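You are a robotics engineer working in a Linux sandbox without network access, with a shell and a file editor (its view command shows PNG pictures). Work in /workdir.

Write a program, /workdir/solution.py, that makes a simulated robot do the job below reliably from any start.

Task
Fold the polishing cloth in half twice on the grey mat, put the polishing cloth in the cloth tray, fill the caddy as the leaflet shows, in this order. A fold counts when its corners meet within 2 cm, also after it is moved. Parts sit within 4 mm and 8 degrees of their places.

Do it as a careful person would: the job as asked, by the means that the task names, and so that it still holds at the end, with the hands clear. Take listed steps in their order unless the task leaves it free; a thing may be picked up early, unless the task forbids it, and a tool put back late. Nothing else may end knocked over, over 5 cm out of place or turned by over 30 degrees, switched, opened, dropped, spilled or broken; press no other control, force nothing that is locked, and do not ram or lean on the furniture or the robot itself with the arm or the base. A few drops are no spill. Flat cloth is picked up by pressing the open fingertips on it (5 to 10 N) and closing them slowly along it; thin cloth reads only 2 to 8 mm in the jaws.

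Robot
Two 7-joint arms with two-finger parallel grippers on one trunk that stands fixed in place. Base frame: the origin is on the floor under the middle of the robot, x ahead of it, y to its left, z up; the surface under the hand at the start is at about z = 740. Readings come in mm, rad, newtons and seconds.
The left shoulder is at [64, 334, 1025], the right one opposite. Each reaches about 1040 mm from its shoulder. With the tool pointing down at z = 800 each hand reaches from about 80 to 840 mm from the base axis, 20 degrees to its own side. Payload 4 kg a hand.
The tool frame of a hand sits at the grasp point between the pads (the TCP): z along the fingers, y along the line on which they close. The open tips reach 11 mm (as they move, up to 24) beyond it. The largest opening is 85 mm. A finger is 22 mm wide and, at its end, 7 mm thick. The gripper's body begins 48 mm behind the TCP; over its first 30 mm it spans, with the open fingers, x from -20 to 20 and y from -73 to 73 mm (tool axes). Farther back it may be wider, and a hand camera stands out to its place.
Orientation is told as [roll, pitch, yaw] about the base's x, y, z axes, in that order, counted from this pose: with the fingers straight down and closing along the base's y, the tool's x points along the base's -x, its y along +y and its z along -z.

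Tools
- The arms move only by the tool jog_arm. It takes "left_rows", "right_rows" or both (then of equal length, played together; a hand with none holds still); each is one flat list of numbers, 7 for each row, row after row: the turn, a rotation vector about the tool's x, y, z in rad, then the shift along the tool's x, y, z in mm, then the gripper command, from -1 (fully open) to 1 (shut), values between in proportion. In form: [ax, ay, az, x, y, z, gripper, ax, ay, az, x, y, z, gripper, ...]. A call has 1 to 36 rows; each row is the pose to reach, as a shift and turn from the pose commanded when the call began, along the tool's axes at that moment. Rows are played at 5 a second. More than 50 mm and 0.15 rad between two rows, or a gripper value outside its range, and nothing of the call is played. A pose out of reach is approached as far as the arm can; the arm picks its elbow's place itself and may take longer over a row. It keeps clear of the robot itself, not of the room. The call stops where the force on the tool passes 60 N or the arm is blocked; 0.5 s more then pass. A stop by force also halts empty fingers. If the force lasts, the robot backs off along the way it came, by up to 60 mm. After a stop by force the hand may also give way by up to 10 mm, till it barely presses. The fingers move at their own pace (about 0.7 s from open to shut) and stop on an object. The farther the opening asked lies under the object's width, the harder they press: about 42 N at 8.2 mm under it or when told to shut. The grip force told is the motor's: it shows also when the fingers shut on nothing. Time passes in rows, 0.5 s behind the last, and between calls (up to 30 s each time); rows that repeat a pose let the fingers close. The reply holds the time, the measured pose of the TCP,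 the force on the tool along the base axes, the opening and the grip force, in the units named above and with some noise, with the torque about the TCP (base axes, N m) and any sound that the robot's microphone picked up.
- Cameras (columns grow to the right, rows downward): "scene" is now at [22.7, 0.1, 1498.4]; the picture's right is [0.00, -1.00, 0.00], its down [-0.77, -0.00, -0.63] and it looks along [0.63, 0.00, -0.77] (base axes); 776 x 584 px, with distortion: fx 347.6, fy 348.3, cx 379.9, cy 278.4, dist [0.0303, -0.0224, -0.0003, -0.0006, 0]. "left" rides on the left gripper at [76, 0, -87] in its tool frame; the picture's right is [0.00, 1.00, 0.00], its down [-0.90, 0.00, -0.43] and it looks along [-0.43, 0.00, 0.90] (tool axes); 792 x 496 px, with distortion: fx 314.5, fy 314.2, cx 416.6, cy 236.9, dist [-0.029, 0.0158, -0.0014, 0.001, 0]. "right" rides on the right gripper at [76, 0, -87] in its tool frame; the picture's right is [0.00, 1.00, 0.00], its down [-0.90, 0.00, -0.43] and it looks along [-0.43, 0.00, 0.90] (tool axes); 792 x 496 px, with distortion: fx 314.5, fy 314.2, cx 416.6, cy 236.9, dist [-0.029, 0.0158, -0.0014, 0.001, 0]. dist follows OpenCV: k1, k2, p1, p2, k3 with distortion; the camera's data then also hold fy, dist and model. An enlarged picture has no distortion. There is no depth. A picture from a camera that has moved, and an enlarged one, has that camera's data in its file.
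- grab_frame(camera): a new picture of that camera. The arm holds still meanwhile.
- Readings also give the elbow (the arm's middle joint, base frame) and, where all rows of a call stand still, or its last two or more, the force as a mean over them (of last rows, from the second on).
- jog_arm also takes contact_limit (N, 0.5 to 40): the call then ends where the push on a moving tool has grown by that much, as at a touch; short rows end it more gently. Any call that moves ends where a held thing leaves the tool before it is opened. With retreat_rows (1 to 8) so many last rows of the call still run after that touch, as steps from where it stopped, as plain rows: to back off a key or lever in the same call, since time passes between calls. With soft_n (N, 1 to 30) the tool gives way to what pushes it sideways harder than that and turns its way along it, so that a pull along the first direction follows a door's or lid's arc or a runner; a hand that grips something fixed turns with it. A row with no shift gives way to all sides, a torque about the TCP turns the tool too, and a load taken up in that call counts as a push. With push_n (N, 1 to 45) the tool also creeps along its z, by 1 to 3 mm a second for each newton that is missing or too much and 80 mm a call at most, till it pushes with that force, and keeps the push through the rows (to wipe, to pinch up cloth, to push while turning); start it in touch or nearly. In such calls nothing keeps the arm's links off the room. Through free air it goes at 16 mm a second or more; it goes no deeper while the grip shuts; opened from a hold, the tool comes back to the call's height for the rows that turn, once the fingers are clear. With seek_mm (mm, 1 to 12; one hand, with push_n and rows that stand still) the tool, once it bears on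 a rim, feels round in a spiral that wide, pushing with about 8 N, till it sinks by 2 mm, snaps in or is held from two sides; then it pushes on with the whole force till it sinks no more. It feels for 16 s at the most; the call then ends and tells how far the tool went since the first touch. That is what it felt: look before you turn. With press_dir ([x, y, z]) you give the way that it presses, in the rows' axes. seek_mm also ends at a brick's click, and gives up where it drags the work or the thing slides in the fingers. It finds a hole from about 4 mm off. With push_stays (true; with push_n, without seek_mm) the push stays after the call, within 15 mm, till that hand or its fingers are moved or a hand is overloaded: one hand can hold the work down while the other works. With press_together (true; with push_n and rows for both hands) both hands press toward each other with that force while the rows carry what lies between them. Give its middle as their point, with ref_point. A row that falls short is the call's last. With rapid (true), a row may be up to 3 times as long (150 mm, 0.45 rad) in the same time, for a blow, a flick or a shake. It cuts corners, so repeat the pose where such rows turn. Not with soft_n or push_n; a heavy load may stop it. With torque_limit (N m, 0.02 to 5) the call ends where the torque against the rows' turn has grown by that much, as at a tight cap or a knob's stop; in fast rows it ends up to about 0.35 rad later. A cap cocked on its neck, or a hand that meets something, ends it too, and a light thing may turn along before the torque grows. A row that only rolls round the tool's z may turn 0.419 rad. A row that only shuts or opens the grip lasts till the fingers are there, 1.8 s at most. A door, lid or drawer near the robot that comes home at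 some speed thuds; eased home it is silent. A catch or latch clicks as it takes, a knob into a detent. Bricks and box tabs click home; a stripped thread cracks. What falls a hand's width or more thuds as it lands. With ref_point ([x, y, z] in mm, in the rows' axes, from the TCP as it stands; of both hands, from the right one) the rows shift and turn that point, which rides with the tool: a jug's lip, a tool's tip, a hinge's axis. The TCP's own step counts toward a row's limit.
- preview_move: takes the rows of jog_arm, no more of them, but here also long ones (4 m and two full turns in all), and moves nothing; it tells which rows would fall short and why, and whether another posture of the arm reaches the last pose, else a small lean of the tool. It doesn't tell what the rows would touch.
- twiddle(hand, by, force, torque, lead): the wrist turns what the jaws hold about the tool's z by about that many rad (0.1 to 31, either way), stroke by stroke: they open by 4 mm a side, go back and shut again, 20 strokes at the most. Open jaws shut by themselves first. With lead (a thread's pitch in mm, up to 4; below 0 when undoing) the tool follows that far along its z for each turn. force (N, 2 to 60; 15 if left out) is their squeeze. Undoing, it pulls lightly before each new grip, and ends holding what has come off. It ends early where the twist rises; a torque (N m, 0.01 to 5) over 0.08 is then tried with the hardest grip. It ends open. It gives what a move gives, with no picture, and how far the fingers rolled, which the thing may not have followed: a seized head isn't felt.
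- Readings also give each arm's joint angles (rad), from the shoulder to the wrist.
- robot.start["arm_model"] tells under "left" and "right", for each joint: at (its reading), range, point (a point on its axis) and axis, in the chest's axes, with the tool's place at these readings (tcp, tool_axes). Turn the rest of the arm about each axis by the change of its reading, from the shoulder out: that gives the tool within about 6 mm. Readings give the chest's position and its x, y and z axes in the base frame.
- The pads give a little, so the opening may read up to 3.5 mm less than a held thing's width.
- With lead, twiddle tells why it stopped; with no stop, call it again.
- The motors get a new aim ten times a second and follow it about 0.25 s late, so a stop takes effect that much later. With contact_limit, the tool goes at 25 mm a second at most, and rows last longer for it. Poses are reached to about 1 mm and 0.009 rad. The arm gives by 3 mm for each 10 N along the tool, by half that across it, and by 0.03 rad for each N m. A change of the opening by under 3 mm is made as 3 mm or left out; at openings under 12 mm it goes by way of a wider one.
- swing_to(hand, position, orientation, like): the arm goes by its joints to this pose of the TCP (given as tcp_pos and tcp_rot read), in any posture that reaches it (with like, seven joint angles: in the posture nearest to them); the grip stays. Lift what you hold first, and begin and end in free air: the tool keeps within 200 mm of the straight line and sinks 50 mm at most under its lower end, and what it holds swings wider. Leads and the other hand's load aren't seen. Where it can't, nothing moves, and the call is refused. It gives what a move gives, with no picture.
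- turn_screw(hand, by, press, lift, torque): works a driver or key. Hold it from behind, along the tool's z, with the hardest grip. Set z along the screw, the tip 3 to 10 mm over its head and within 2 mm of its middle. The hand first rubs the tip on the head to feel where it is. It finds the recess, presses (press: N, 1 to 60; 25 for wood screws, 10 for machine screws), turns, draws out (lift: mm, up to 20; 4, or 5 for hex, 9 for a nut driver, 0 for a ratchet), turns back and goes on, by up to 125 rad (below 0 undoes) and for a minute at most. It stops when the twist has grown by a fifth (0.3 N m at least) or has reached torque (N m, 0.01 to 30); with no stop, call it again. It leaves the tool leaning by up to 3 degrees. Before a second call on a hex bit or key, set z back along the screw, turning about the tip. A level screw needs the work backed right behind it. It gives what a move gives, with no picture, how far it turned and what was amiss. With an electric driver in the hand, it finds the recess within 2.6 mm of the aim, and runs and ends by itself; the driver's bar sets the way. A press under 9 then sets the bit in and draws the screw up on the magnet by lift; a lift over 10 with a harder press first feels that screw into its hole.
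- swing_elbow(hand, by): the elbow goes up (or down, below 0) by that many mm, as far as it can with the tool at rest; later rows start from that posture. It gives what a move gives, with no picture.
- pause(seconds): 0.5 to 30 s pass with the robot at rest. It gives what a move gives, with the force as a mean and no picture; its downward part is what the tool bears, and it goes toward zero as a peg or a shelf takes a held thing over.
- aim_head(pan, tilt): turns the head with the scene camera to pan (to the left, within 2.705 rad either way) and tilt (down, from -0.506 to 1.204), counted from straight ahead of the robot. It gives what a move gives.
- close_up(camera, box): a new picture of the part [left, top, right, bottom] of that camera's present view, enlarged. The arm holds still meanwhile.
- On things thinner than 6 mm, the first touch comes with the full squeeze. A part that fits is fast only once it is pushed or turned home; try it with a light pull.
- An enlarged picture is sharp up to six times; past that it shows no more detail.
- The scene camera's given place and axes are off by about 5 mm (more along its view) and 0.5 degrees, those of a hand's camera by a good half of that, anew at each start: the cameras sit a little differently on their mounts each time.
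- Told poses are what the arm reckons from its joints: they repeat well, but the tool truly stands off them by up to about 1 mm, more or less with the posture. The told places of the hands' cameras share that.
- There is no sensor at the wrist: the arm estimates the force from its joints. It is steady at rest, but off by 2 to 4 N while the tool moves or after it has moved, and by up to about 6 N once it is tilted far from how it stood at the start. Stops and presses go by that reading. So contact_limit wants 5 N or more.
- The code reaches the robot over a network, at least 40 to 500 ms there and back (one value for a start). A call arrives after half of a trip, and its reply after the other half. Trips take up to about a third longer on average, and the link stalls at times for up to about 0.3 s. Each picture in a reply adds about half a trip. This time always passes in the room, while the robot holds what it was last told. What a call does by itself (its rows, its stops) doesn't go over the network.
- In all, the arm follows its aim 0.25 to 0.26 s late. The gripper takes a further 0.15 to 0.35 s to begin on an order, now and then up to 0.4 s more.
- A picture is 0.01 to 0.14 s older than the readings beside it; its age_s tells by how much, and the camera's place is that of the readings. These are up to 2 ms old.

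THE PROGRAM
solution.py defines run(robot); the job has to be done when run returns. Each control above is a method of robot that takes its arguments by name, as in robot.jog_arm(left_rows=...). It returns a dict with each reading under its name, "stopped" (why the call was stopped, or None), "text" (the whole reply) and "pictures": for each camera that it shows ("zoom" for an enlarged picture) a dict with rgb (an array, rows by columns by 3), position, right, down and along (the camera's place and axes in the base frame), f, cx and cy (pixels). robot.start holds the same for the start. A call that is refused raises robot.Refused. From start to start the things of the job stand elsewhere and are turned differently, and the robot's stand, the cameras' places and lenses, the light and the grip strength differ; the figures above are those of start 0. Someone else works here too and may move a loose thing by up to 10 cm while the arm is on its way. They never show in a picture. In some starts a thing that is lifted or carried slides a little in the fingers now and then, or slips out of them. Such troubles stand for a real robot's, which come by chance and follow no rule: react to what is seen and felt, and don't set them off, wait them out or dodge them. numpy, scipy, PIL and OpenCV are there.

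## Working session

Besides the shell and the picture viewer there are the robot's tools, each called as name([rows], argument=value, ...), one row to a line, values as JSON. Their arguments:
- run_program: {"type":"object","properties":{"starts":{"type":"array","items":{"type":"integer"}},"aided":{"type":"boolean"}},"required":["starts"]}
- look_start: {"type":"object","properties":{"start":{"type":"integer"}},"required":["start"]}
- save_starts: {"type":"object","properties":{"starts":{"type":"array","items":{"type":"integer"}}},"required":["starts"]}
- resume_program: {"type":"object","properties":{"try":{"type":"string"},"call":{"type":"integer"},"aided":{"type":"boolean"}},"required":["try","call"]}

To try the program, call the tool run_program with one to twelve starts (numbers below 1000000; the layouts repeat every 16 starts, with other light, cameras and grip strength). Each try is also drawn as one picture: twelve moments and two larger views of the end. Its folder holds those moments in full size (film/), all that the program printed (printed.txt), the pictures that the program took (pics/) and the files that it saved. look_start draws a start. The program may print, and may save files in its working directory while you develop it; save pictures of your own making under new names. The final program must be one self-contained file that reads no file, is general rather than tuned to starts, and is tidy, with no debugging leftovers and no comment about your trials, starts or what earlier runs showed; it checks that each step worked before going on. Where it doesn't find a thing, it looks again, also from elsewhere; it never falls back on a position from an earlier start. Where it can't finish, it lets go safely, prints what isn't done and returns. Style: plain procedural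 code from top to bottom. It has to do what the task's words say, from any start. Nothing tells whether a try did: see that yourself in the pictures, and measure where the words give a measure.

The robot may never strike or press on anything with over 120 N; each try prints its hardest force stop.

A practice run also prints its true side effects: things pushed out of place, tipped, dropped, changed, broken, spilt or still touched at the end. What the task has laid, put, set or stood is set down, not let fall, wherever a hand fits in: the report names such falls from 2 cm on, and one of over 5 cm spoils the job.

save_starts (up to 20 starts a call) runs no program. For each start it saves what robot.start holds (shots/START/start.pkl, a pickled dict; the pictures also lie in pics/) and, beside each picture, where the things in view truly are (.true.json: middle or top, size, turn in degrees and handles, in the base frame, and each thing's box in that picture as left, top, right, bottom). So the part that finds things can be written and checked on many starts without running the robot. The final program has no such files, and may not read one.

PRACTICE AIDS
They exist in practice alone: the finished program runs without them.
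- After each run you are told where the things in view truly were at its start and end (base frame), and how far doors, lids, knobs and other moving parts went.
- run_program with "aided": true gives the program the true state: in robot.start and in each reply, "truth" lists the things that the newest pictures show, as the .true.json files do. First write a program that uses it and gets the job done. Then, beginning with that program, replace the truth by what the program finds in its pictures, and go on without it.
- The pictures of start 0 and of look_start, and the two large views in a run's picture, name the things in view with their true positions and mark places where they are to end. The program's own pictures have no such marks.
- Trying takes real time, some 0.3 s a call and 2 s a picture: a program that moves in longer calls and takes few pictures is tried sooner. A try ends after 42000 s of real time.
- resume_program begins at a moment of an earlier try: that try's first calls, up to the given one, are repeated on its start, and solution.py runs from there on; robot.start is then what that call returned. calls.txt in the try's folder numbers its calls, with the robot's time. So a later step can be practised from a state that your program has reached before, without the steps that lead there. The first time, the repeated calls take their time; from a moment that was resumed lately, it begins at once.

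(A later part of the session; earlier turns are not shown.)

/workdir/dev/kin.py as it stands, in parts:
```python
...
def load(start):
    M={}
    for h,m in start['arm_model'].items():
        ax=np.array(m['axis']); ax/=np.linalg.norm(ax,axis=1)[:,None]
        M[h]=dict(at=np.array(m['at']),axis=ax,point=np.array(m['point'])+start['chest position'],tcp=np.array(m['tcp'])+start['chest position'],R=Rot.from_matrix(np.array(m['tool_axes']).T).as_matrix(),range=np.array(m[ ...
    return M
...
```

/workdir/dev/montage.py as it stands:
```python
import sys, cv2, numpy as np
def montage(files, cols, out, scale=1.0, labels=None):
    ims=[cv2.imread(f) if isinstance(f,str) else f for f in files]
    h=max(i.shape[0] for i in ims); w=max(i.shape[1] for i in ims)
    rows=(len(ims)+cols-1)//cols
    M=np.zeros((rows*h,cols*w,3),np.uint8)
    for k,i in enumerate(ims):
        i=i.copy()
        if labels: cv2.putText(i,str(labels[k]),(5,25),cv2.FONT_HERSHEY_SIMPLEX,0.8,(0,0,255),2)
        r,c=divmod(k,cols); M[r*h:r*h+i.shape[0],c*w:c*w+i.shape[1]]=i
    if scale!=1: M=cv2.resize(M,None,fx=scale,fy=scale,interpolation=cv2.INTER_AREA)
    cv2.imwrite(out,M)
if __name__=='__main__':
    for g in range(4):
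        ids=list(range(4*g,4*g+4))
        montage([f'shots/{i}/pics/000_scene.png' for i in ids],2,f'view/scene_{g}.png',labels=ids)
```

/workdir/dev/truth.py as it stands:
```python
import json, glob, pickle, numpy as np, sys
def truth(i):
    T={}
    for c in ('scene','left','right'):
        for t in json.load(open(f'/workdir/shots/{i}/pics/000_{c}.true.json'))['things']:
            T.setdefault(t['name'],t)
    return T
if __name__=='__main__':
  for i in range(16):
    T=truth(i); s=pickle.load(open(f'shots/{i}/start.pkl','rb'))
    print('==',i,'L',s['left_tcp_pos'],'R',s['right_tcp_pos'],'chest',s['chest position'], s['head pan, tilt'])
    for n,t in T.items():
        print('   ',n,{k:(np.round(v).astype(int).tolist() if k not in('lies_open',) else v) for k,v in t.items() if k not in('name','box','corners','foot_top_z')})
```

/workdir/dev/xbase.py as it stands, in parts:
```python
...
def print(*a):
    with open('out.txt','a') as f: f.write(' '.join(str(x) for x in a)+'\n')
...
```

```bash
cd /workdir; cat src/f_parts.py
```

```text
# ---------------------------------------------------------------- the parts and the caddy

def is_seated(view, name):
    """Whether the view shows the part upright in its hole."""
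    shape = [(shade, [(max(h, HOLE_DEPTH), r) for h, r in profile]) for shade, profile in PARTS[name]["shape"]]
    foot = hole(name)
    pixels = project(view, part_spheres(name, foot, Z)[:, :3])
    if pixels.min() < 0 or np.any(pixels >= view["rgb"].shape[1::-1]):
        return False
    margin = 32 * view["f"] / norm(foot - view["place"])
    score = matcher(view, PARTS[name]["colour"], [(shade, rings(profile)) for shade, profile in shape], pixels, margin)
    shift, quality = best_fit(lambda q: score(foot + level(q), np.eye(3)), (0, 0), (2, 2))
    note('seated', name, shift, quality) #dbg
    return quality > 0.5 and norm(shift) < 7


def look_down(p, radius=300):
    """A view of a place from the right hand, as nearly from above as the arm manages."""
    travel("right", vec(min(p[0], 640), max(p[1], state["wall"] + 150), 1020), upright(X), state["gap"]["right"])
    return look("right", level(p, TABLE), radius)


def survey():
    """Find the caddy and the parts with the head, and from above where that fails or a part seems to have fallen."""
    for hand in HANDS:
        park(hand)
    missing = ["caddy", *PARTS]
    for spot in ("head", "caddy", (100, 200), (330, 200), (200, 480)):
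        if spot == "head":
            view = look("scene", vec(state["front"] + 200, state["wall"] + 310, TABLE), 330)
        elif spot != "caddy" or "caddy" in state:
            view = look_down(state["caddy"][0] - 30 * X if spot == "caddy" else vec(state["front"], state["wall"]) + spot)
        if "caddy" in missing and (place := find_caddy(view)):
            state["caddy"] = place
            missing.remove("caddy")
        for name in [] if "caddy" in missing else list(missing):
            if is_seated(view, name):
                state["seated"].add(name)
                state["parts"].pop(name, None)
                missing.remove(name)
            elif (place := find_part(view, name)) and (name not in state["seated"] or norm(level(place[0] - hole(name))) > 15):
                state["seated"].discard(name)
                state["parts"][name] = place
                missing.remove(name)
        if not missing:
            break
    note('survey', missing, *state.get('caddy', ()), sorted(n[:3] for n in state['seated']), *[x for p in state['parts'].values() for x in p]) #dbg
    need("caddy" not in missing, "the caddy is not to be seen")
    for name, (foot, axis) in list(state["parts"].items()):
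        if name in missing:
            del state["parts"][name]
        elif axis[2] < 0.9 and name != "lens brush":
            state["parts"][name] = find_part(look_down(foot + 45 * axis, 110), name) or (foot, axis)


def grip_poses(name, foot, axis, lean, flip, depth=0.0):
    """Poses that hold the part with the tool leaning off its axis; the jaws close level."""
    if axis[2] > 0.9:
        sides = [heading(angle) for angle in np.arange(24) * np.pi / 12]
    else:
        sides = [unit(np.cross(axis, np.cross(axis, Z)))]
    point = foot + PARTS[name]["grip"] * axis
    for side in sides:
        z = np.sin(lean) * side - np.cos(lean) * axis
        x = flip * (np.cos(lean) * side + np.sin(lean) * axis)
        yield point - depth * z, np.column_stack([x, np.cross(z, x), z])


def best_pose(poses, gap, others, near, rise):
    """The pose with most room round it and above it, and its merit."""
    def merit(p, R):
        room = min(clearance("right", p, R, gap, others), 18)
        if room > -20:
            room = min(room, clearance("right", p + rise * Z, R, gap, others), elbow_room("right", p + 170 * Z, R) + 10)
        return room + 10 * min(posture("right", p, R)[2], 0.45) - 1.5 * norm(turn_between(near, R))
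    return max(((merit(p, R), p, R) for p, R in poses), key=lambda option: option[0])


def plan_grip(name, goal_axis, goal_foot):
    """The best way to take the part and bring it to its goal: merit, lean, flip, depth and the pose to take it."""
    part, (foot, axis) = PARTS[name], state["parts"][name]
    others, gap = obstacles(name), part["width"] + 20
    tall = part["shape"][-1][1][-1][0] - part["grip"] > 45
    if axis[2] > 0.9:
        leans = (0.55, 0.75) if tall else (0, 0.3, 0.55, 0.75)
    else:
        leans = (0.8, 1.0, 1.2) if goal_axis[2] > 0.9 else (np.pi / 2, 1.25, 1.9)
    plans = []
    for lean, flip in [(lean, flip) for lean in leans for flip in ((1, -1) if lean else (1,))]:
        if axis[2] > 0.9:
            depths = (0, 12) if lean and foot[1] < state["wall"] + 40 else (0,)
        else:
            p, R = next(grip_poses(name, foot, axis, lean, flip))
            lowest = p[2] + tip_length(part["width"]) * R[2, 2] - 9 * abs(R[2, 0])
            depths = (max(TABLE + 2 - lowest, 0) / -R[2, 2],)
        for depth in depths:
            taking, p, R = best_pose(grip_poses(name, foot, axis, lean, flip, depth), gap, others, upright(X), 100)
            placing = best_pose(grip_poses(name, goal_foot, goal_axis, lean, flip, depth), gap - 6, others, R, 70)[0]
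            merit = min(taking, placing) + 0.2 * max(taking, placing) - 5 * lean + flip - 6 * state["tried"].count((name, lean, flip))
            plans.append((merit, lean, flip, depth, p, R))
    return max(plans, key=lambda plan: plan[0])


def holds(name):
    return width("right") > PARTS[name]["squeeze"] + 2


def take(name, goal_axis, goal_foot):
    """Pick a part up, after a close look at it. Returns the lean, flip and depth of the grip."""
    part = PARTS[name]
    gap = part["width"] + 20
    for _ in range(4):
        merit, lean, flip, depth, p, R = plan_grip(name, goal_axis, goal_foot)
        note('plan', name, merit, lean, flip, depth, p, R[:, 2], R[:, 0]) #dbg
        need(merit > -10, f"the {name} can't be reached")
        travel("right", p + 100 * Z, R, gap)
        old_foot, old_axis = state["parts"][name]
        old_point = old_foot + part["grip"] * old_axis
        places = (find_part(look(camera, old_foot + 55 * old_axis, 95), name) for camera in ("right", "scene"))
        place = next(filter(None, places), None)
        state["tried"] += [(name, lean, flip)] * (place is None)
        need(place is not None, f"the {name} is not where it was")
        foot, axis = state["parts"][name] = place
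        point = foot + part["grip"] * axis
        if norm(point - old_point) < 14 and axis @ old_axis > 0.98:
            break
    else:
        raise Failed(f"the {name} won't stay put")
    R = spin(Z, 0 if axis[2] > 0.9 else bearing(axis) - bearing(old_axis)) @ R
    p = point - depth * R[:, 2]
    state["tried"].append((name, lean, flip))
    need(move({"right": [(p + 95 * Z, R)]}, hold=1), "the hand was stopped")
    state["aim"]["right"] = pose("right")
    need(move({"right": (p,)}, hold=1, contact_limit=9), f"the hand met something on its way to the {name}")
    move({"right": (None, None, part["squeeze"])}, hold=5)
    note('took', name, foot, axis, width('right'), state['now']['right_finger_force']) #dbg
    need(holds(name), f"the jaws missed the {name}")
    state["tried"].pop()
    p, R = pose("right")
    state["held"] = name, R.T @ (foot - p) + Y * (R[:, 1] @ (p - point)), unit(R.T @ axis * vec(1, 0, 1))
    state["load"] = part_spheres(*state["held"])
    del state["parts"][name]
    need(move({"right": (p + 22 * Z,)}, step=15), f"the {name} slipped")
    return lean, flip, depth


def check_grip(views):
    """See whether the held part has slid in the jaws."""
    name, foot, axis = state["held"]
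    p, R = pose("right")
    grip, across = PARTS[name]["grip"], np.cross(Y, axis)
    scores = []
    for view in views:
        pixels = project(view, part_spheres(name, p + R @ foot, R @ axis)[:, :3])
        pixels = np.clip(pixels, 0, np.array(view["rgb"].shape[1::-1]) - 1)
        area = 0.4 * PARTS[name]["width"] * grip * (view["f"] / norm(p - view["place"])) ** 2
        scores.append(part_matcher(view, name, pixels, 0.9 * view["f"] / norm(p - view["place"]), floor=area))

    def shifted(q):
        turned = spin(Y, q[2]) @ axis
        return foot + grip * (axis - turned) + q[0] * across + q[1] * axis, turned

    def likely(q):
        new_foot, new_axis = shifted(q)
        return sum(score(p + R @ new_foot, R @ new_axis) for score in scores) - 0.02 * np.sum(np.log1p((q / vec(2, 4, 0.05)) ** 2))

    q, quality = max((best_fit(likely, np.zeros(3), size * vec(1, 1, 0.02)) for size in (4, -8)), key=lambda fit: fit[1])
    note('grip', name, q[:2], np.degrees(q[2]), quality, likely(np.zeros(3))) #dbg
    if quality > max(likely(np.zeros(3)) + 0.25, 0.3):
        state["held"] = name, *shifted(q)
        state["load"] = part_spheres(*state["held"])


def holding_pose(R, goal_foot):
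    """The pose near R that has the held part upright with its foot at the goal."""
    _, foot, axis = state["held"]
    tipped = np.cross(R @ axis, Z)
    R = spin(tipped, np.arcsin(norm(tipped))) @ R
    return goal_foot - R @ foot, R


def let_go():
    """Open the jaws and draw the hand up."""
    name, state["held"] = state["held"][0], None
    move({"right": (None, None, min(width("right") + 15, OPEN))}, hold=3)
    p, R = state["aim"]["right"]
    rise = next(z for z in (100, 85, 70, 55, 0) if z == 0 or posture("right", p + z * Z, R)[2] > 0.05)
    need(move({"right": (p + rise * Z,)}, step=20, hold=1), f"the hand was stopped as it left the {name}")


def bring_over_hole(name, grip):
    """Carry the held part over its hole, and make sure that the caddy is still there. Returns the tool's rotation."""
    def unmoved(place):
        return norm(place[0] - state["caddy"][0]) + 80 * abs(wrap(place[1] - state["caddy"][1])) < 4

    sure = False
    for _ in range(4):
        poses = grip_poses(name, hole(name), Z, *grip)
        R = best_pose(poses, PARTS[name]["width"] + 14, obstacles(), state["aim"]["right"][1], 70)[2]
        travel("right", *holding_pose(R, hole(name) + (HOLE_DEPTH + 20) * Z), state["gap"]["right"], name)
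        views = [look(camera, hole(name) + 50 * Z, reach) for camera, reach in (("scene", 170), ("right", 110))]
        check_grip(views)
        fits = (fit_caddy(view, *state["caddy"]) for view in views)
        if sure or any(quality > 0.22 and unmoved(place) for place, quality in fits):
            return R
        park("right", name)
        place = find_caddy(look("scene", state["caddy"][0], 260))
        need(place is not None, "the caddy is not to be seen")
        sure, state["caddy"] = unmoved(place), place
    raise Failed("the caddy won't stay put")


def feel_for_hole(name, home, R, touches):
    """Feel for the hole with light touches, the likeliest places first, and push the held part home. Returns whether it is in."""
    steps = np.arange(-8, 8.1, 0.2)
    spots = grid(steps, steps, 0).reshape(-1, 3)
    odds = (4 + np.sum(spots ** 2, axis=1) / 2.5 + (spots @ R[:, 1]) ** 2 / 2) ** -2.0
    rim = home[2] + HOLE_DEPTH
    hover = rim + 8
    for _ in range(touches):
        spot = spots[odds.argmax()]
        need(move({"right": (level(home + spot, hover), R)}, step=6, hold=1) and holds(name), f"the {name} slipped")
        state["aim"]["right"] = pose("right")
        move({"right": [(level(home + spot, hover), R), (home + spot - 7 * Z,)]}, step=2, contact_limit=6)
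        p = pose("right")[0]
        note('down', name, spot, p - home, width('right')) #dbg
        if home[2] + 3 < p[2] < rim - 5:
            move({"right": (None,)}, hold=5, push_n=14, press_dir=[float(v) for v in -R[2]])
        if pose("right")[0][2] < rim - 14:
            return True
        hover = max(p[2], rim - 2) + 4
        for tried, share in ((level(p - home), 0.9), (spot, 0.3)):
            odds *= 1 - share * np.exp(-(np.linalg.norm(spots - tried, axis=1) / 1.1) ** 4)
    move({"right": (level(pose("right")[0], rim + 20),)}, step=10)
    return False


def insert(name, grip):
    """Put the held part into its hole, looking at the two again when the hole isn't found."""
    for touches in (9, 18, 36):
        if feel_for_hole(name, *holding_pose(bring_over_hole(name, grip), hole(name)), touches):
            let_go()
            state["seated"].add(name)
            return
    raise Failed(f"the {name} won't go into its hole")


def free_spots(name, allowed):
    """Places on the mat where the part could be set down with room round it, the nearest first."""
    others = obstacles(name)
    here = state["parts"][name][0] if name in state["parts"] else pose("right")[0]
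    spots = grid(state["front"] + np.arange(45, 460, 20), state["wall"] + np.arange(55, 640, 20), TABLE).reshape(-1, 3)
    spots = [p for p in spots if on_mat(p, 40) and allowed(p)]
    room = [distance(np.array([[*p + z * Z, PARTS[name]["width"] / 2] for z in (14, 60)]), others) for p in spots]
    costs = [norm(level(p - here)) + 6 * max(60 - r, 0) + max(norm(level(p - SHOULDER["right"])) - 620, 0) * 3
             + 3 * max(state["wall"] + 110 - p[1], 0) for p, r in zip(spots, room)]
    return [spots[k] for k in np.argsort(costs) if room[k] > 15]


def set_down(name, p, R):
    """Lower the held thing onto the mat at this pose and leave it."""
    travel("right", p + 22 * Z, R, state["gap"]["right"], name)
    move({"right": (p - 12 * Z,)}, step=5, contact_limit=5)
    need(pose("right")[0][2] < p[2] + 17, f"the {name} met something as it was lowered")
    move({"right": (pose("right")[0],)})
    let_go()


def best_goal(name, goals):
    """The merit of moving the part to the first of these places (foot, axis) that the hand can manage well, and that place."""
    return max(((min(plan_grip(name, axis, foot)[0], 8), (foot, axis)) for foot, axis in goals), key=lambda option: option[0], default=(-99, None))


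def shift_part(name, foot, axis):
    """Move a part to another place on the mat."""
    lean, flip, depth = take(name, axis, foot)
    poses = grip_poses(name, foot, axis, lean, flip, depth)
    set_down(name, *best_pose(poses, PARTS[name]["width"] + 14, obstacles(), state["aim"]["right"][1], 70)[1:])
    state["parts"][name] = foot, axis


def fill_hole(name):
    """Put a part into its hole. One that lies badly for that is first turned in the open."""
    need(name in state["parts"], f"the {name} is not to be seen")
    merit = plan_grip(name, Z, hole(name))[0]
    if state["parts"][name][1][2] < 0.9 and merit < 8:
        others = obstacles(name)
        spots = free_spots(name, lambda p: p[1] > state["wall"] + 300 and p[0] > state["front"] + 110 and p[1] < state["tray"][1] - 230)
        goals = [lying(name, *p[:2], np.pi * 0.85) for p in spots]
        better, goal = best_goal(name, [goal for goal in goals if distance(part_spheres(name, *goal), others) > 60][:4])
        if better > merit:
            shift_part(name, *goal)
    insert(name, take(name, Z, hole(name)))


def shift_caddy(shifts):
    """Carry the empty caddy by the first of these shifts whose way is clear. Returns whether there was one."""
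    (middle, angle), others = state["caddy"], obstacles("caddy")
    for shift in shifts:
        way = np.vstack([caddy_spheres(middle + k * shift, angle) for k in (0.5, 1)])
        if distance(way, others) > 4 and way[:, 1].min() > state["wall"] + 25:
            break
    else:
        return False
    poses = [tips_at(middle + along * heading(angle) - 20 * Z, pointed(upright(end * heading(angle)), heading(angle), lean), CADDY[1])[:2]
             for along in (-10, 15, -35, 40, -60) for end in (1, -1) for lean in (0, 0.3, -0.3)]
    gap = CADDY[1] + 20

    def merit(p, R):
        return min(best_pose([(p + way, R)], gap, others, upright(X), 100)[0] for way in (0, shift)) - norm(level(p - middle)) / 30

    p, R = max(poses, key=lambda at: merit(*at))
    note('caddy grip', shift, merit(p, R)) #dbg
    if merit(p, R) < 4:
        return False
    travel("right", p + 110 * Z, R, gap)
    place = find_caddy(look("right", middle, 130))
    if place is None or norm(place[0] - middle) > 4:
        return True
    need(move({"right": (p,)}, hold=1, contact_limit=9), "the hand met something on its way to the caddy")
    move({"right": (None, None, CADDY[1] - 8)}, hold=5)
    need(width("right") > CADDY[1] - 5, "the jaws missed the caddy")
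    carried = move({"right": [(p + 4 * Z,), (p + shift + 4 * Z,), (p + shift,)]}, step=8, hold=1, contact_limit=15)
    move({"right": (level(pose("right")[0], p[2]),)}, step=4)
    shift = level(pose("right")[0] - p)
    state["caddy"], state["caddy shift"] = (middle + shift, place[1]), state["caddy shift"] + shift
    move({"right": (None, None, gap)}, hold=3)
    need(move({"right": (pose("right")[0] + 90 * Z,)}, step=20) and carried, "the caddy met something on its way")
    return True
```

```bash
cd /workdir; for s in 1415 1417; do echo == $s; grep -n -B7 -A6 "met something on its way to the caddy" runs/067_start$s/out.txt | cut -c1-330; done
```

```text
== 1415
54-caddy grip [40,-30,0] 20.20
55-#20 [42 122] swing swing<travel<shift_caddy<make_room |r [581.9,-223.5,969.7] F[-2,0,1] w85.2 e[277,-329,1385] j0.90 
56-go [582,-224,876] 94.90 13 [array([ 581.9, -223.5,  969.7]), array([ 581.88759318, -224.04152554,  876.3949902 ])]
57-#21 [44 125] jog_a go<travel<shift_caddy |r [581.9,-224.3,876.9] F[-1,2,2] w78.4 e[315,-333,1360] j0.97 
58-#22 [44 127] close shift_caddy<make_room<succeeds right
59-caddy [582,-227,-2] 0.92
60-#23 [49 138] jog_a shift_caddy<make_room<succeeds |r [581.8,-225.1,783.9] F[-3,-1,3] w78.4 e[363,-339,1317] j0.90 stopped in row 3 (right hand): the force on the tool changed by as much as was asked; the commanded pose now lies on the row's line,as far along as the tool got
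61:FAILED make_room the hand met something on its way to the caddy
62-#24 [51 143] jog_a free_hands<succeeds<attempt |r [581.1,-224.1,874.0] F[-1,1,0] w85.2 e[316,-335,1359] j0.97 
63-go [582,-225,970] 95.65 13 [array([ 581.8, -225.1,  873.9]), array([ 581.8, -225.1,  970. ])]
64-#25 [52 145] jog_a go<travel<park |r [581.3,-224.7,970.4] F[0,0,-2] w85.2 e[276,-334,1386] j0.90 
65-#26 [58 157] swing swing<travel<park<survey |r [215.2,-288.1,1000.1] F[2,-1,0] w85.2 e[-68,-366,1424] j0.26 
66-go [215,-320,1000] 61.44 13 [array([ 215.2, -288.1, 1000.1]), array([ 215., -320., 1000.])]
67-#27 [59 160] jog_a go<travel<park |r [214.5,-319.7,1000.2] F[0,1,0] w85.2 e[-74,-364,1422] j0.26 
== 1417
54-caddy grip [0,-40,0] 20.31
55-#20 [40 104] swing swing<travel<shift_caddy<make_room |r [506.3,-273.0,969.7] F[-2,1,1] w85.2 e[253,-345,1398] j0.77 
56-go [506,-280,876] 65.18 13 [array([ 506.3, -273. ,  969.7]), array([ 506.06825735, -279.80402066,  876.3949902 ])]
57-#21 [41 108] jog_a go<travel<shift_caddy |r [505.7,-280.0,876.5] F[-2,0,0] w78.4 e[296,-352,1373] j0.86 
58-#22 [41 109] close shift_caddy<make_room<succeeds right
59-caddy [509,-288,2] 0.64
60-#23 [46 120] jog_a shift_caddy<make_room<succeeds |r [506.6,-279.8,784.3] F[0,0,3] w78.4 e[348,-358,1330] j0.80 stopped in row 3 (right hand): the force on the tool changed by as much as was asked; the commanded pose now lies on the row's line,as far along as the tool got
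61:FAILED make_room the hand met something on its way to the caddy
62-#24 [48 125] jog_a free_hands<succeeds<attempt |r [505.2,-279.6,873.8] F[-1,1,0] w85.2 e[297,-349,1372] j0.86 
63-go [507,-273,970] 65.51 13 [array([ 506.6, -279.8,  874.3]), array([ 506.6     , -273.308978,  970.      ])]
64-#25 [50 129] jog_a go<travel<park |r [505.6,-273.4,969.7] F[0,1,-1] w85.2 e[253,-342,1399] j0.77 
65-#26 [53 135] swing swing<travel<park<survey |r [214.7,-288.9,999.9] F[-1,0,-1] w85.2 e[-69,-368,1423] j0.26 
66-go [215,-320,1000] 63.65 13 [array([ 214.7, -288.9,  999.9]), array([ 215., -320., 1000.])]
67-#27 [54 138] jog_a go<travel<park |r [214.8,-319.9,1000.0] F[-1,0,0] w85.2 e[-73,-365,1422] j0.26 
```

```bash
cd /workdir; cat > /tmp/c.py <<'E'
import sys; sys.argv=sys.argv[:1]
exec(open('/workdir/dev/dl.py').read())
for st in (1415,1417):
    Ls=load('067',st)
    for e in Ls[:45]:
        t=[t for t in (e['r'].get('truth') or []) if 'caddy' in t['name']]
        if t: print(st,e['n'],e['who'][:30],{k:v for k,v in t[0].items() if k not in('box','name')})
        if 'shift_caddy' in e['who'] and 'right_tcp_pos' in e['r']: print('    ',e['n'],e['r']['right_tcp_pos'],e['r']['right_tcp_rot'],e['r']['right_gripper_width'],e['r']['right_ft_torque'],e['r']['right_wrist_force'],e['r']['stopped'] and 'STOP')
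E
python3 /tmp/c.py | cut -c1-260
```

```text
1415 1 get_ready<succeeds<attempt<exp {'centre': [581.0, -228.0, 754.0], 'size': [58.0, 204.0, 28.0], 'yaw': 171.0, 'tilt': 0, 'foot_top_z': [740.0, 768.0]}
1415 2 get_ready<succeeds<attempt<exp {'centre': [581.0, -228.0, 754.0], 'size': [58.0, 204.0, 28.0], 'yaw': 171.0, 'tilt': 0, 'foot_top_z': [740.0, 768.0]}
1415 3 get_ready<succeeds<attempt {'centre': [581.0, -228.0, 754.0], 'size': [58.0, 204.0, 28.0], 'yaw': 171.0, 'tilt': 0, 'foot_top_z': [740.0, 768.0]}
1415 4 swing<get_ready<succeeds<attem {'centre': [581.0, -228.0, 754.0], 'size': [58.0, 204.0, 28.0], 'yaw': 171.0, 'tilt': 0, 'foot_top_z': [740.0, 768.0]}
1415 5 swing<get_ready<succeeds<attem {'centre': [581.0, -228.0, 754.0], 'size': [58.0, 204.0, 28.0], 'yaw': 171.0, 'tilt': 0, 'foot_top_z': [740.0, 768.0]}
1415 6 get_ready<succeeds<attempt {'centre': [581.0, -228.0, 754.0], 'size': [58.0, 204.0, 28.0], 'yaw': 171.0, 'tilt': 0, 'foot_top_z': [740.0, 768.0]}
1415 7 get_ready<succeeds<attempt {'centre': [581.0, -228.0, 754.0], 'size': [58.0, 204.0, 28.0], 'yaw': 171.0, 'tilt': 0, 'foot_top_z': [740.0, 768.0]}
1415 8 survey<get_ready<succeeds {'centre': [581.0, -228.0, 754.0], 'size': [58.0, 204.0, 28.0], 'yaw': 171.0, 'tilt': 0, 'foot_top_z': [740.0, 768.0]}
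1415 9 go<travel<calibrate {'centre': [581.0, -228.0, 754.0], 'size': [58.0, 204.0, 28.0], 'yaw': 171.0, 'tilt': 0, 'foot_top_z': [740.0, 768.0]}
1415 10 go<travel<calibrate {'centre': [581.0, -228.0, 754.0], 'size': [58.0, 204.0, 28.0], 'yaw': 171.0, 'tilt': 0, 'foot_top_z': [740.0, 768.0]}
1415 11 calibrate_hand_camera<calibrat {'centre': [581.0, -228.0, 754.0], 'size': [58.0, 204.0, 28.0], 'yaw': 171.0, 'tilt': 0, 'foot_top_z': [740.0, 768.0]}
1415 12 calibrate_hand_camera<calibrat {'centre': [581.0, -228.0, 754.0], 'size': [58.0, 204.0, 28.0], 'yaw': 171.0, 'tilt': 0, 'foot_top_z': [740.0, 768.0]}
1415 13 calibrate<get_ready<succeeds {'centre': [581.0, -228.0, 754.0], 'size': [58.0, 204.0, 28.0], 'yaw': 171.0, 'tilt': 0, 'foot_top_z': [740.0, 768.0]}
1415 14 calibrate<get_ready<succeeds {'centre': [581.0, -228.0, 754.0], 'size': [58.0, 204.0, 28.0], 'yaw': 171.0, 'tilt': 0, 'foot_top_z': [740.0, 768.0]}
1415 15 go<travel<park {'centre': [581.0, -228.0, 754.0], 'size': [58.0, 204.0, 28.0], 'yaw': 171.0, 'tilt': 0, 'foot_top_z': [740.0, 768.0]}
1415 16 go<travel<park {'centre': [581.0, -228.0, 754.0], 'size': [58.0, 204.0, 28.0], 'yaw': 171.0, 'tilt': 0, 'foot_top_z': [740.0, 768.0]}
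1415 17 calibrate<get_ready<succeeds {'centre': [581.0, -228.0, 754.0], 'size': [58.0, 204.0, 28.0], 'yaw': 171.0, 'tilt': 0, 'foot_top_z': [740.0, 768.0]}
1415 18 survey<make_room<succeeds {'centre': [581.0, -228.0, 754.0], 'size': [58.0, 204.0, 28.0], 'yaw': 171.0, 'tilt': 0, 'foot_top_z': [740.0, 768.0]}
1415 19 find_tray_again<make_room<succ {'centre': [581.0, -228.0, 754.0], 'size': [58.0, 204.0, 28.0], 'yaw': 171.0, 'tilt': 0, 'foot_top_z': [740.0, 768.0]}
1415 20 swing<travel<shift_caddy<make_ {'centre': [581.0, -228.0, 754.0], 'size': [58.0, 204.0, 28.0], 'yaw': 171.0, 'tilt': 0, 'foot_top_z': [740.0, 768.0]}
     20 [581.9, -223.5, 969.7] [0.002, 0.298, -1.728] 85.2 [-0.13, -0.44, -0.17] [-2.5, -0.3, 0.7] None
1415 21 go<travel<shift_caddy {'centre': [581.0, -228.0, 754.0], 'size': [58.0, 204.0, 28.0], 'yaw': 171.0, 'tilt': 0, 'foot_top_z': [740.0, 768.0]}
     21 [581.9, -224.3, 876.9] [0.0, 0.298, -1.737] 78.4 [-0.38, -0.01, 0.06] [-0.7, 1.9, 2.1] None
1415 22 shift_caddy<make_room<succeeds {'centre': [581.0, -228.0, 754.0], 'size': [58.0, 204.0, 28.0], 'yaw': 171.0, 'tilt': 0, 'foot_top_z': [740.0, 768.0]}
1415 23 shift_caddy<make_room<succeeds {'centre': [523.0, -211.0, 754.0], 'size': [58.0, 204.0, 28.0], 'yaw': 174.0, 'tilt': 0, 'foot_top_z': [740.0, 768.0]}
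     23 [581.8, -225.1, 783.9] [-0.004, 0.299, -1.736] 78.4 [-0.04, -0.29, -0.15] [-3.1, -0.7, 2.9] STOP
1415 24 free_hands<succeeds<attempt {'centre': [523.0, -211.0, 754.0], 'size': [58.0, 204.0, 28.0], 'yaw': 174.0, 'tilt': 0, 'foot_top_z': [740.0, 768.0]}
1415 25 go<travel<park {'centre': [523.0, -211.0, 754.0], 'size': [58.0, 204.0, 28.0], 'yaw': 174.0, 'tilt': 0, 'foot_top_z': [740.0, 768.0]}
1415 26 swing<travel<park<survey {'centre': [523.0, -211.0, 754.0], 'size': [58.0, 204.0, 28.0], 'yaw': 174.0, 'tilt': 0, 'foot_top_z': [740.0, 768.0]}
1415 27 go<travel<park {'centre': [523.0, -211.0, 754.0], 'size': [58.0, 204.0, 28.0], 'yaw': 174.0, 'tilt': 0, 'foot_top_z': [740.0, 768.0]}
1415 28 survey<make_room<succeeds {'centre': [523.0, -211.0, 754.0], 'size': [58.0, 204.0, 28.0], 'yaw': 174.0, 'tilt': 0, 'foot_top_z': [740.0, 768.0]}
1415 29 find_tray_again<make_room<succ {'centre': [523.0, -211.0, 754.0], 'size': [58.0, 204.0, 28.0], 'yaw': 174.0, 'tilt': 0, 'foot_top_z': [740.0, 768.0]}
1415 30 swing<travel<shift_caddy<make_ {'centre': [523.0, -211.0, 754.0], 'size': [58.0, 204.0, 28.0], 'yaw': 174.0, 'tilt': 0, 'foot_top_z': [740.0, 768.0]}
     30 [523.8, -195.7, 969.6] [0.0, -0.298, -1.674] 85.2 [0.34, -0.07, 0.18] [-0.7, -1.8, 1.4] None
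1415 31 go<travel<shift_caddy {'centre': [523.0, -211.0, 754.0], 'size': [58.0, 204.0, 28.0], 'yaw': 174.0, 'tilt': 0, 'foot_top_z': [740.0, 768.0]}
     31 [523.7, -196.9, 876.8] [0.0, -0.298, -1.674] 78.4 [0.16, -0.01, -0.09] [-1.0, -0.5, 1.7] None
1415 32 shift_caddy<make_room<succeeds {'centre': [523.0, -211.0, 754.0], 'size': [58.0, 204.0, 28.0], 'yaw': 174.0, 'tilt': 0, 'foot_top_z': [740.0, 768.0]}
1415 33 shift_caddy<make_room<succeeds {'centre': [523.0, -211.0, 754.0], 'size': [58.0, 204.0, 28.0], 'yaw': 174.0, 'tilt': 0, 'foot_top_z': [740.0, 768.0]}
     33 [524.2, -197.0, 766.9] [0.0, -0.298, -1.675] 78.4 [0.1, 0.0, 0.11] [-0.4, -0.4, 1.1] None
1415 34 shift_caddy<make_room<succeeds {'centre': [523.0, -211.0, 754.0], 'size': [58.0, 204.0, 28.0], 'yaw': 174.0, 'tilt': 0, 'foot_top_z': [740.0, 768.0]}
     34 [524.3, -196.6, 767.1] [0.0, -0.297, -1.675] 58.0 [0.02, 0.09, 0.01] [-1.1, -0.1, 2.8] None
1415 35 shift_caddy<make_room<succeeds {'centre': [633.0, -211.0, 754.0], 'size': [58.0, 204.0, 28.0], 'yaw': 174.0, 'tilt': 0, 'foot_top_z': [740.0, 768.0]}
     35 [635.0, -196.6, 771.7] [-0.004, -0.306, -1.676] 58.0 [-0.12, 0.1, 0.32] [-4.9, 0.4, 6.7] None
1415 36 shift_caddy<make_room<succeeds {'centre': [634.0, -211.0, 754.0], 'size': [58.0, 204.0, 28.0], 'yaw': 174.0, 'tilt': 0, 'foot_top_z': [740.0, 768.0]}
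     36 [635.5, -196.6, 771.7] [-0.002, -0.304, -1.675] 58.0 [-0.06, -0.01, 0.06] [-5.0, 0.9, 5.5] None
1415 37 shift_caddy<make_room<succeeds {'centre': [634.0, -212.0, 754.0], 'size': [58.0, 204.0, 28.0], 'yaw': 174.0, 'tilt': 0, 'foot_top_z': [740.0, 768.0]}
     37 [635.9, -196.6, 771.7] [-0.002, -0.304, -1.675] 78.4 [-0.22, -0.18, 0.07] [-2.5, 0.4, -0.2] None
1415 38 shift_caddy<make_room<succeeds {'centre': [634.0, -212.0, 754.0], 'size': [58.0, 204.0, 28.0], 'yaw': 174.0, 'tilt': 0, 'foot_top_z': [740.0, 768.0]}
     38 [636.1, -197.4, 862.2] [0.0, -0.302, -1.674] 78.4 [-0.1, 0.16, -0.09] [-0.5, 0.3, -0.2] None
1415 39 go<travel<park {'centre': [634.0, -212.0, 754.0], 'size': [58.0, 204.0, 28.0], 'yaw': 174.0, 'tilt': 0, 'foot_top_z': [740.0, 768.0]}
1415 40 swing<travel<park<survey {'centre': [634.0, -212.0, 754.0], 'size': [58.0, 204.0, 28.0], 'yaw': 174.0, 'tilt': 0, 'foot_top_z': [740.0, 768.0]}
1415 41 go<travel<park {'centre': [634.0, -212.0, 754.0], 'size': [58.0, 204.0, 28.0], 'yaw': 174.0, 'tilt': 0, 'foot_top_z': [740.0, 768.0]}
1415 42 survey<make_room<succeeds {'centre': [634.0, -212.0, 754.0], 'size': [58.0, 204.0, 28.0], 'yaw': 174.0, 'tilt': 0, 'foot_top_z': [740.0, 768.0]}
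1415 43 find_tray_again<make_room<succ {'centre': [634.0, -212.0, 754.0], 'size': [58.0, 204.0, 28.0], 'yaw': 174.0, 'tilt': 0, 'foot_top_z': [740.0, 768.0]}
1415 44 go<travel<take {'centre': [634.0, -212.0, 754.0], 'size': [58.0, 204.0, 28.0], 'yaw': 174.0, 'tilt': 0, 'foot_top_z': [740.0, 768.0]}
1415 45 <genexpr><take<shift_part {'centre': [634.0, -212.0, 754.0], 'size': [58.0, 204.0, 28.0], 'yaw': 174.0, 'tilt': 0, 'foot_top_z': [740.0, 768.0]}
1417 1 get_ready<succeeds<attempt<exp {'centre': [509.0, -289.0, 754.0], 'size': [58.0, 204.0, 28.0], 'yaw': 20.0, 'tilt': 0, 'foot_top_z': [740.0, 768.0]}
1417 2 get_ready<succeeds<attempt<exp {'centre': [509.0, -289.0, 754.0], 'size': [58.0, 204.0, 28.0], 'yaw': 20.0, 'tilt': 0, 'foot_top_z': [740.0, 768.0]}
1417 3 get_ready<succeeds<attempt {'centre': [509.0, -289.0, 754.0], 'size': [58.0, 204.0, 28.0], 'yaw': 20.0, 'tilt': 0, 'foot_top_z': [740.0, 768.0]}
1417 4 swing<get_ready<succeeds<attem {'centre': [509.0, -289.0, 754.0], 'size': [58.0, 204.0, 28.0], 'yaw': 20.0, 'tilt': 0, 'foot_top_z': [740.0, 768.0]}
1417 5 swing<get_ready<succeeds<attem {'centre': [509.0, -289.0, 754.0], 'size': [58.0, 204.0, 28.0], 'yaw': 20.0, 'tilt': 0, 'foot_top_z': [740.0, 768.0]}
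1417 6 get_ready<succeeds<attempt {'centre': [509.0, -289.0, 754.0], 'size': [58.0, 204.0, 28.0], 'yaw': 20.0, 'tilt': 0, 'foot_top_z': [740.0, 768.0]}
1417 7 get_ready<succeeds<attempt {'centre': [509.0, -289.0, 754.0], 'size': [58.0, 204.0, 28.0], 'yaw': 20.0, 'tilt': 0, 'foot_top_z': [740.0, 768.0]}
1417 8 survey<get_ready<succeeds {'centre': [509.0, -289.0, 754.0], 'size': [58.0, 204.0, 28.0], 'yaw': 20.0, 'tilt': 0, 'foot_top_z': [740.0, 768.0]}
1417 9 go<travel<calibrate {'centre': [509.0, -289.0, 754.0], 'size': [58.0, 204.0, 28.0], 'yaw': 20.0, 'tilt': 0, 'foot_top_z': [740.0, 768.0]}
1417 10 go<travel<calibrate {'centre': [509.0, -289.0, 754.0], 'size': [58.0, 204.0, 28.0], 'yaw': 20.0, 'tilt': 0, 'foot_top_z': [740.0, 768.0]}
1417 11 calibrate_hand_camera<calibrat {'centre': [509.0, -289.0, 754.0], 'size': [58.0, 204.0, 28.0], 'yaw': 20.0, 'tilt': 0, 'foot_top_z': [740.0, 768.0]}
1417 12 calibrate_hand_camera<calibrat {'centre': [509.0, -289.0, 754.0], 'size': [58.0, 204.0, 28.0], 'yaw': 20.0, 'tilt': 0, 'foot_top_z': [740.0, 768.0]}
1417 13 calibrate<get_ready<succeeds {'centre': [509.0, -289.0, 754.0], 'size': [58.0, 204.0, 28.0], 'yaw': 20.0, 'tilt': 0, 'foot_top_z': [740.0, 768.0]}
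1417 14 calibrate<get_ready<succeeds {'centre': [509.0, -289.0, 754.0], 'size': [58.0, 204.0, 28.0], 'yaw': 20.0, 'tilt': 0, 'foot_top_z': [740.0, 768.0]}
1417 15 go<travel<park {'centre': [509.0, -289.0, 754.0], 'size': [58.0, 204.0, 28.0], 'yaw': 20.0, 'tilt': 0, 'foot_top_z': [740.0, 768.0]}
1417 16 go<travel<park {'centre': [509.0, -289.0, 754.0], 'size': [58.0, 204.0, 28.0], 'yaw': 20.0, 'tilt': 0, 'foot_top_z': [740.0, 768.0]}
1417 17 calibrate<get_ready<succeeds {'centre': [509.0, -289.0, 754.0], 'size': [58.0, 204.0, 28.0], 'yaw': 20.0, 'tilt': 0, 'foot_top_z': [740.0, 768.0]}
1417 18 survey<make_room<succeeds {'centre': [509.0, -289.0, 754.0], 'size': [58.0, 204.0, 28.0], 'yaw': 20.0, 'tilt': 0, 'foot_top_z': [740.0, 768.0]}
1417 19 find_tray_again<make_room<succ {'centre': [509.0, -289.0, 754.0], 'size': [58.0, 204.0, 28.0], 'yaw': 20.0, 'tilt': 0, 'foot_top_z': [740.0, 768.0]}
1417 20 swing<travel<shift_caddy<make_ {'centre': [509.0, -289.0, 754.0], 'size': [58.0, 204.0, 28.0], 'yaw': 20.0, 'tilt': 0, 'foot_top_z': [740.0, 768.0]}
     20 [506.3, -273.0, 969.7] [0.0, -0.3, 1.918] 85.2 [-0.22, -0.18, 0.09] [-1.8, 0.8, 0.7] None
1417 21 go<travel<shift_caddy {'centre': [509.0, -289.0, 754.0], 'size': [58.0, 204.0, 28.0], 'yaw': 20.0, 'tilt': 0, 'foot_top_z': [740.0, 768.0]}
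     21 [505.7, -280.0, 876.5] [0.0, -0.302, 1.918] 78.4 [-0.06, -0.07, 0.03] [-1.5, 0.1, -0.3] None
1417 22 shift_caddy<make_room<succeeds {'centre': [509.0, -289.0, 754.0], 'size': [58.0, 204.0, 28.0], 'yaw': 20.0, 'tilt': 0, 'foot_top_z': [740.0, 768.0]}
1417 23 shift_caddy<make_room<succeeds {'centre': [507.0, -347.0, 754.0], 'size': [58.0, 204.0, 28.0], 'yaw': 20.0, 'tilt': 0, 'foot_top_z': [740.0, 768.0]}
     23 [506.6, -279.8, 784.3] [0.003, -0.3, 1.918] 78.4 [-0.16, 0.29, 0.08] [0.0, 0.3, 2.6] STOP
1417 24 free_hands<succeeds<attempt {'centre': [507.0, -347.0, 754.0], 'size': [58.0, 204.0, 28.0], 'yaw': 20.0, 'tilt': 0, 'foot_top_z': [740.0, 768.0]}
1417 25 go<travel<park {'centre': [507.0, -347.0, 754.0], 'size': [58.0, 204.0, 28.0], 'yaw': 20.0, 'tilt': 0, 'foot_top_z': [740.0, 768.0]}
1417 26 swing<travel<park<survey {'centre': [507.0, -347.0, 754.0], 'size': [58.0, 204.0, 28.0], 'yaw': 20.0, 'tilt': 0, 'foot_top_z': [740.0, 768.0]}
1417 27 go<travel<park {'centre': [507.0, -347.0, 754.0], 'size': [58.0, 204.0, 28.0], 'yaw': 20.0, 'tilt': 0, 'foot_top_z': [740.0, 768.0]}
1417 28 survey<make_room<succeeds {'centre': [507.0, -347.0, 754.0], 'size': [58.0, 204.0, 28.0], 'yaw': 20.0, 'tilt': 0, 'foot_top_z': [740.0, 768.0]}
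1417 29 find_tray_again<make_room<succ {'centre': [507.0, -347.0, 754.0], 'size': [58.0, 204.0, 28.0], 'yaw': 20.0, 'tilt': 0, 'foot_top_z': [740.0, 768.0]}
1417 30 go<travel<take {'centre': [507.0, -347.0, 754.0], 'size': [58.0, 204.0, 28.0], 'yaw': 20.0, 'tilt': 0, 'foot_top_z': [740.0, 768.0]}
1417 31 <genexpr><take<shift_part {'centre': [507.0, -347.0, 754.0], 'size': [58.0, 204.0, 28.0], 'yaw': 20.0, 'tilt': 0, 'foot_top_z': [740.0, 768.0]}
1417 32 take<shift_part<move_away {'centre': [507.0, -347.0, 754.0], 'size': [58.0, 204.0, 28.0], 'yaw': 20.0, 'tilt': 0, 'foot_top_z': [740.0, 768.0]}
1417 33 take<shift_part<move_away {'centre': [507.0, -347.0, 754.0], 'size': [58.0, 204.0, 28.0], 'yaw': 20.0, 'tilt': 0, 'foot_top_z': [740.0, 768.0]}
1417 34 take<shift_part<move_away {'centre': [507.0, -347.0, 754.0], 'size': [58.0, 204.0, 28.0], 'yaw': 20.0, 'tilt': 0, 'foot_top_z': [740.0, 768.0]}
1417 35 take<shift_part<move_away {'centre': [507.0, -347.0, 754.0], 'size': [58.0, 204.0, 28.0], 'yaw': 20.0, 'tilt': 0, 'foot_top_z': [740.0, 768.0]}
1417 36 go<travel<set_down {'centre': [507.0, -347.0, 754.0], 'size': [58.0, 204.0, 28.0], 'yaw': 20.0, 'tilt': 0, 'foot_top_z': [740.0, 768.0]}
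1417 37 set_down<shift_part<move_away {'centre': [507.0, -347.0, 754.0], 'size': [58.0, 204.0, 28.0], 'yaw': 20.0, 'tilt': 0, 'foot_top_z': [740.0, 768.0]}
1417 38 set_down<shift_part<move_away {'centre': [507.0, -347.0, 754.0], 'size': [58.0, 204.0, 28.0], 'yaw': 20.0, 'tilt': 0, 'foot_top_z': [740.0, 768.0]}
1417 39 let_go<set_down<shift_part {'centre': [507.0, -347.0, 754.0], 'size': [58.0, 204.0, 28.0], 'yaw': 20.0, 'tilt': 0, 'foot_top_z': [740.0, 768.0]}
1417 40 let_go<set_down<shift_part {'centre': [507.0, -347.0, 754.0], 'size': [58.0, 204.0, 28.0], 'yaw': 20.0, 'tilt': 0, 'foot_top_z': [740.0, 768.0]}
1417 41 go<travel<park {'centre': [507.0, -347.0, 754.0], 'size': [58.0, 204.0, 28.0], 'yaw': 20.0, 'tilt': 0, 'foot_top_z': [740.0, 768.0]}
1417 42 survey<make_room<succeeds {'centre': [507.0, -347.0, 754.0], 'size': [58.0, 204.0, 28.0], 'yaw': 20.0, 'tilt': 0, 'foot_top_z': [740.0, 768.0]}
1417 43 find_tray_again<make_room<succ {'centre': [507.0, -347.0, 754.0], 'size': [58.0, 204.0, 28.0], 'yaw': 20.0, 'tilt': 0, 'foot_top_z': [740.0, 768.0]}
1417 44 go<travel<take {'centre': [507.0, -347.0, 754.0], 'size': [58.0, 204.0, 28.0], 'yaw': 20.0, 'tilt': 0, 'foot_top_z': [740.0, 768.0]}
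1417 45 <genexpr><take<shift_part {'centre': [507.0, -347.0, 754.0], 'size': [58.0, 204.0, 28.0], 'yaw': 20.0, 'tilt': 0, 'foot_top_z': [740.0, 768.0]}
```

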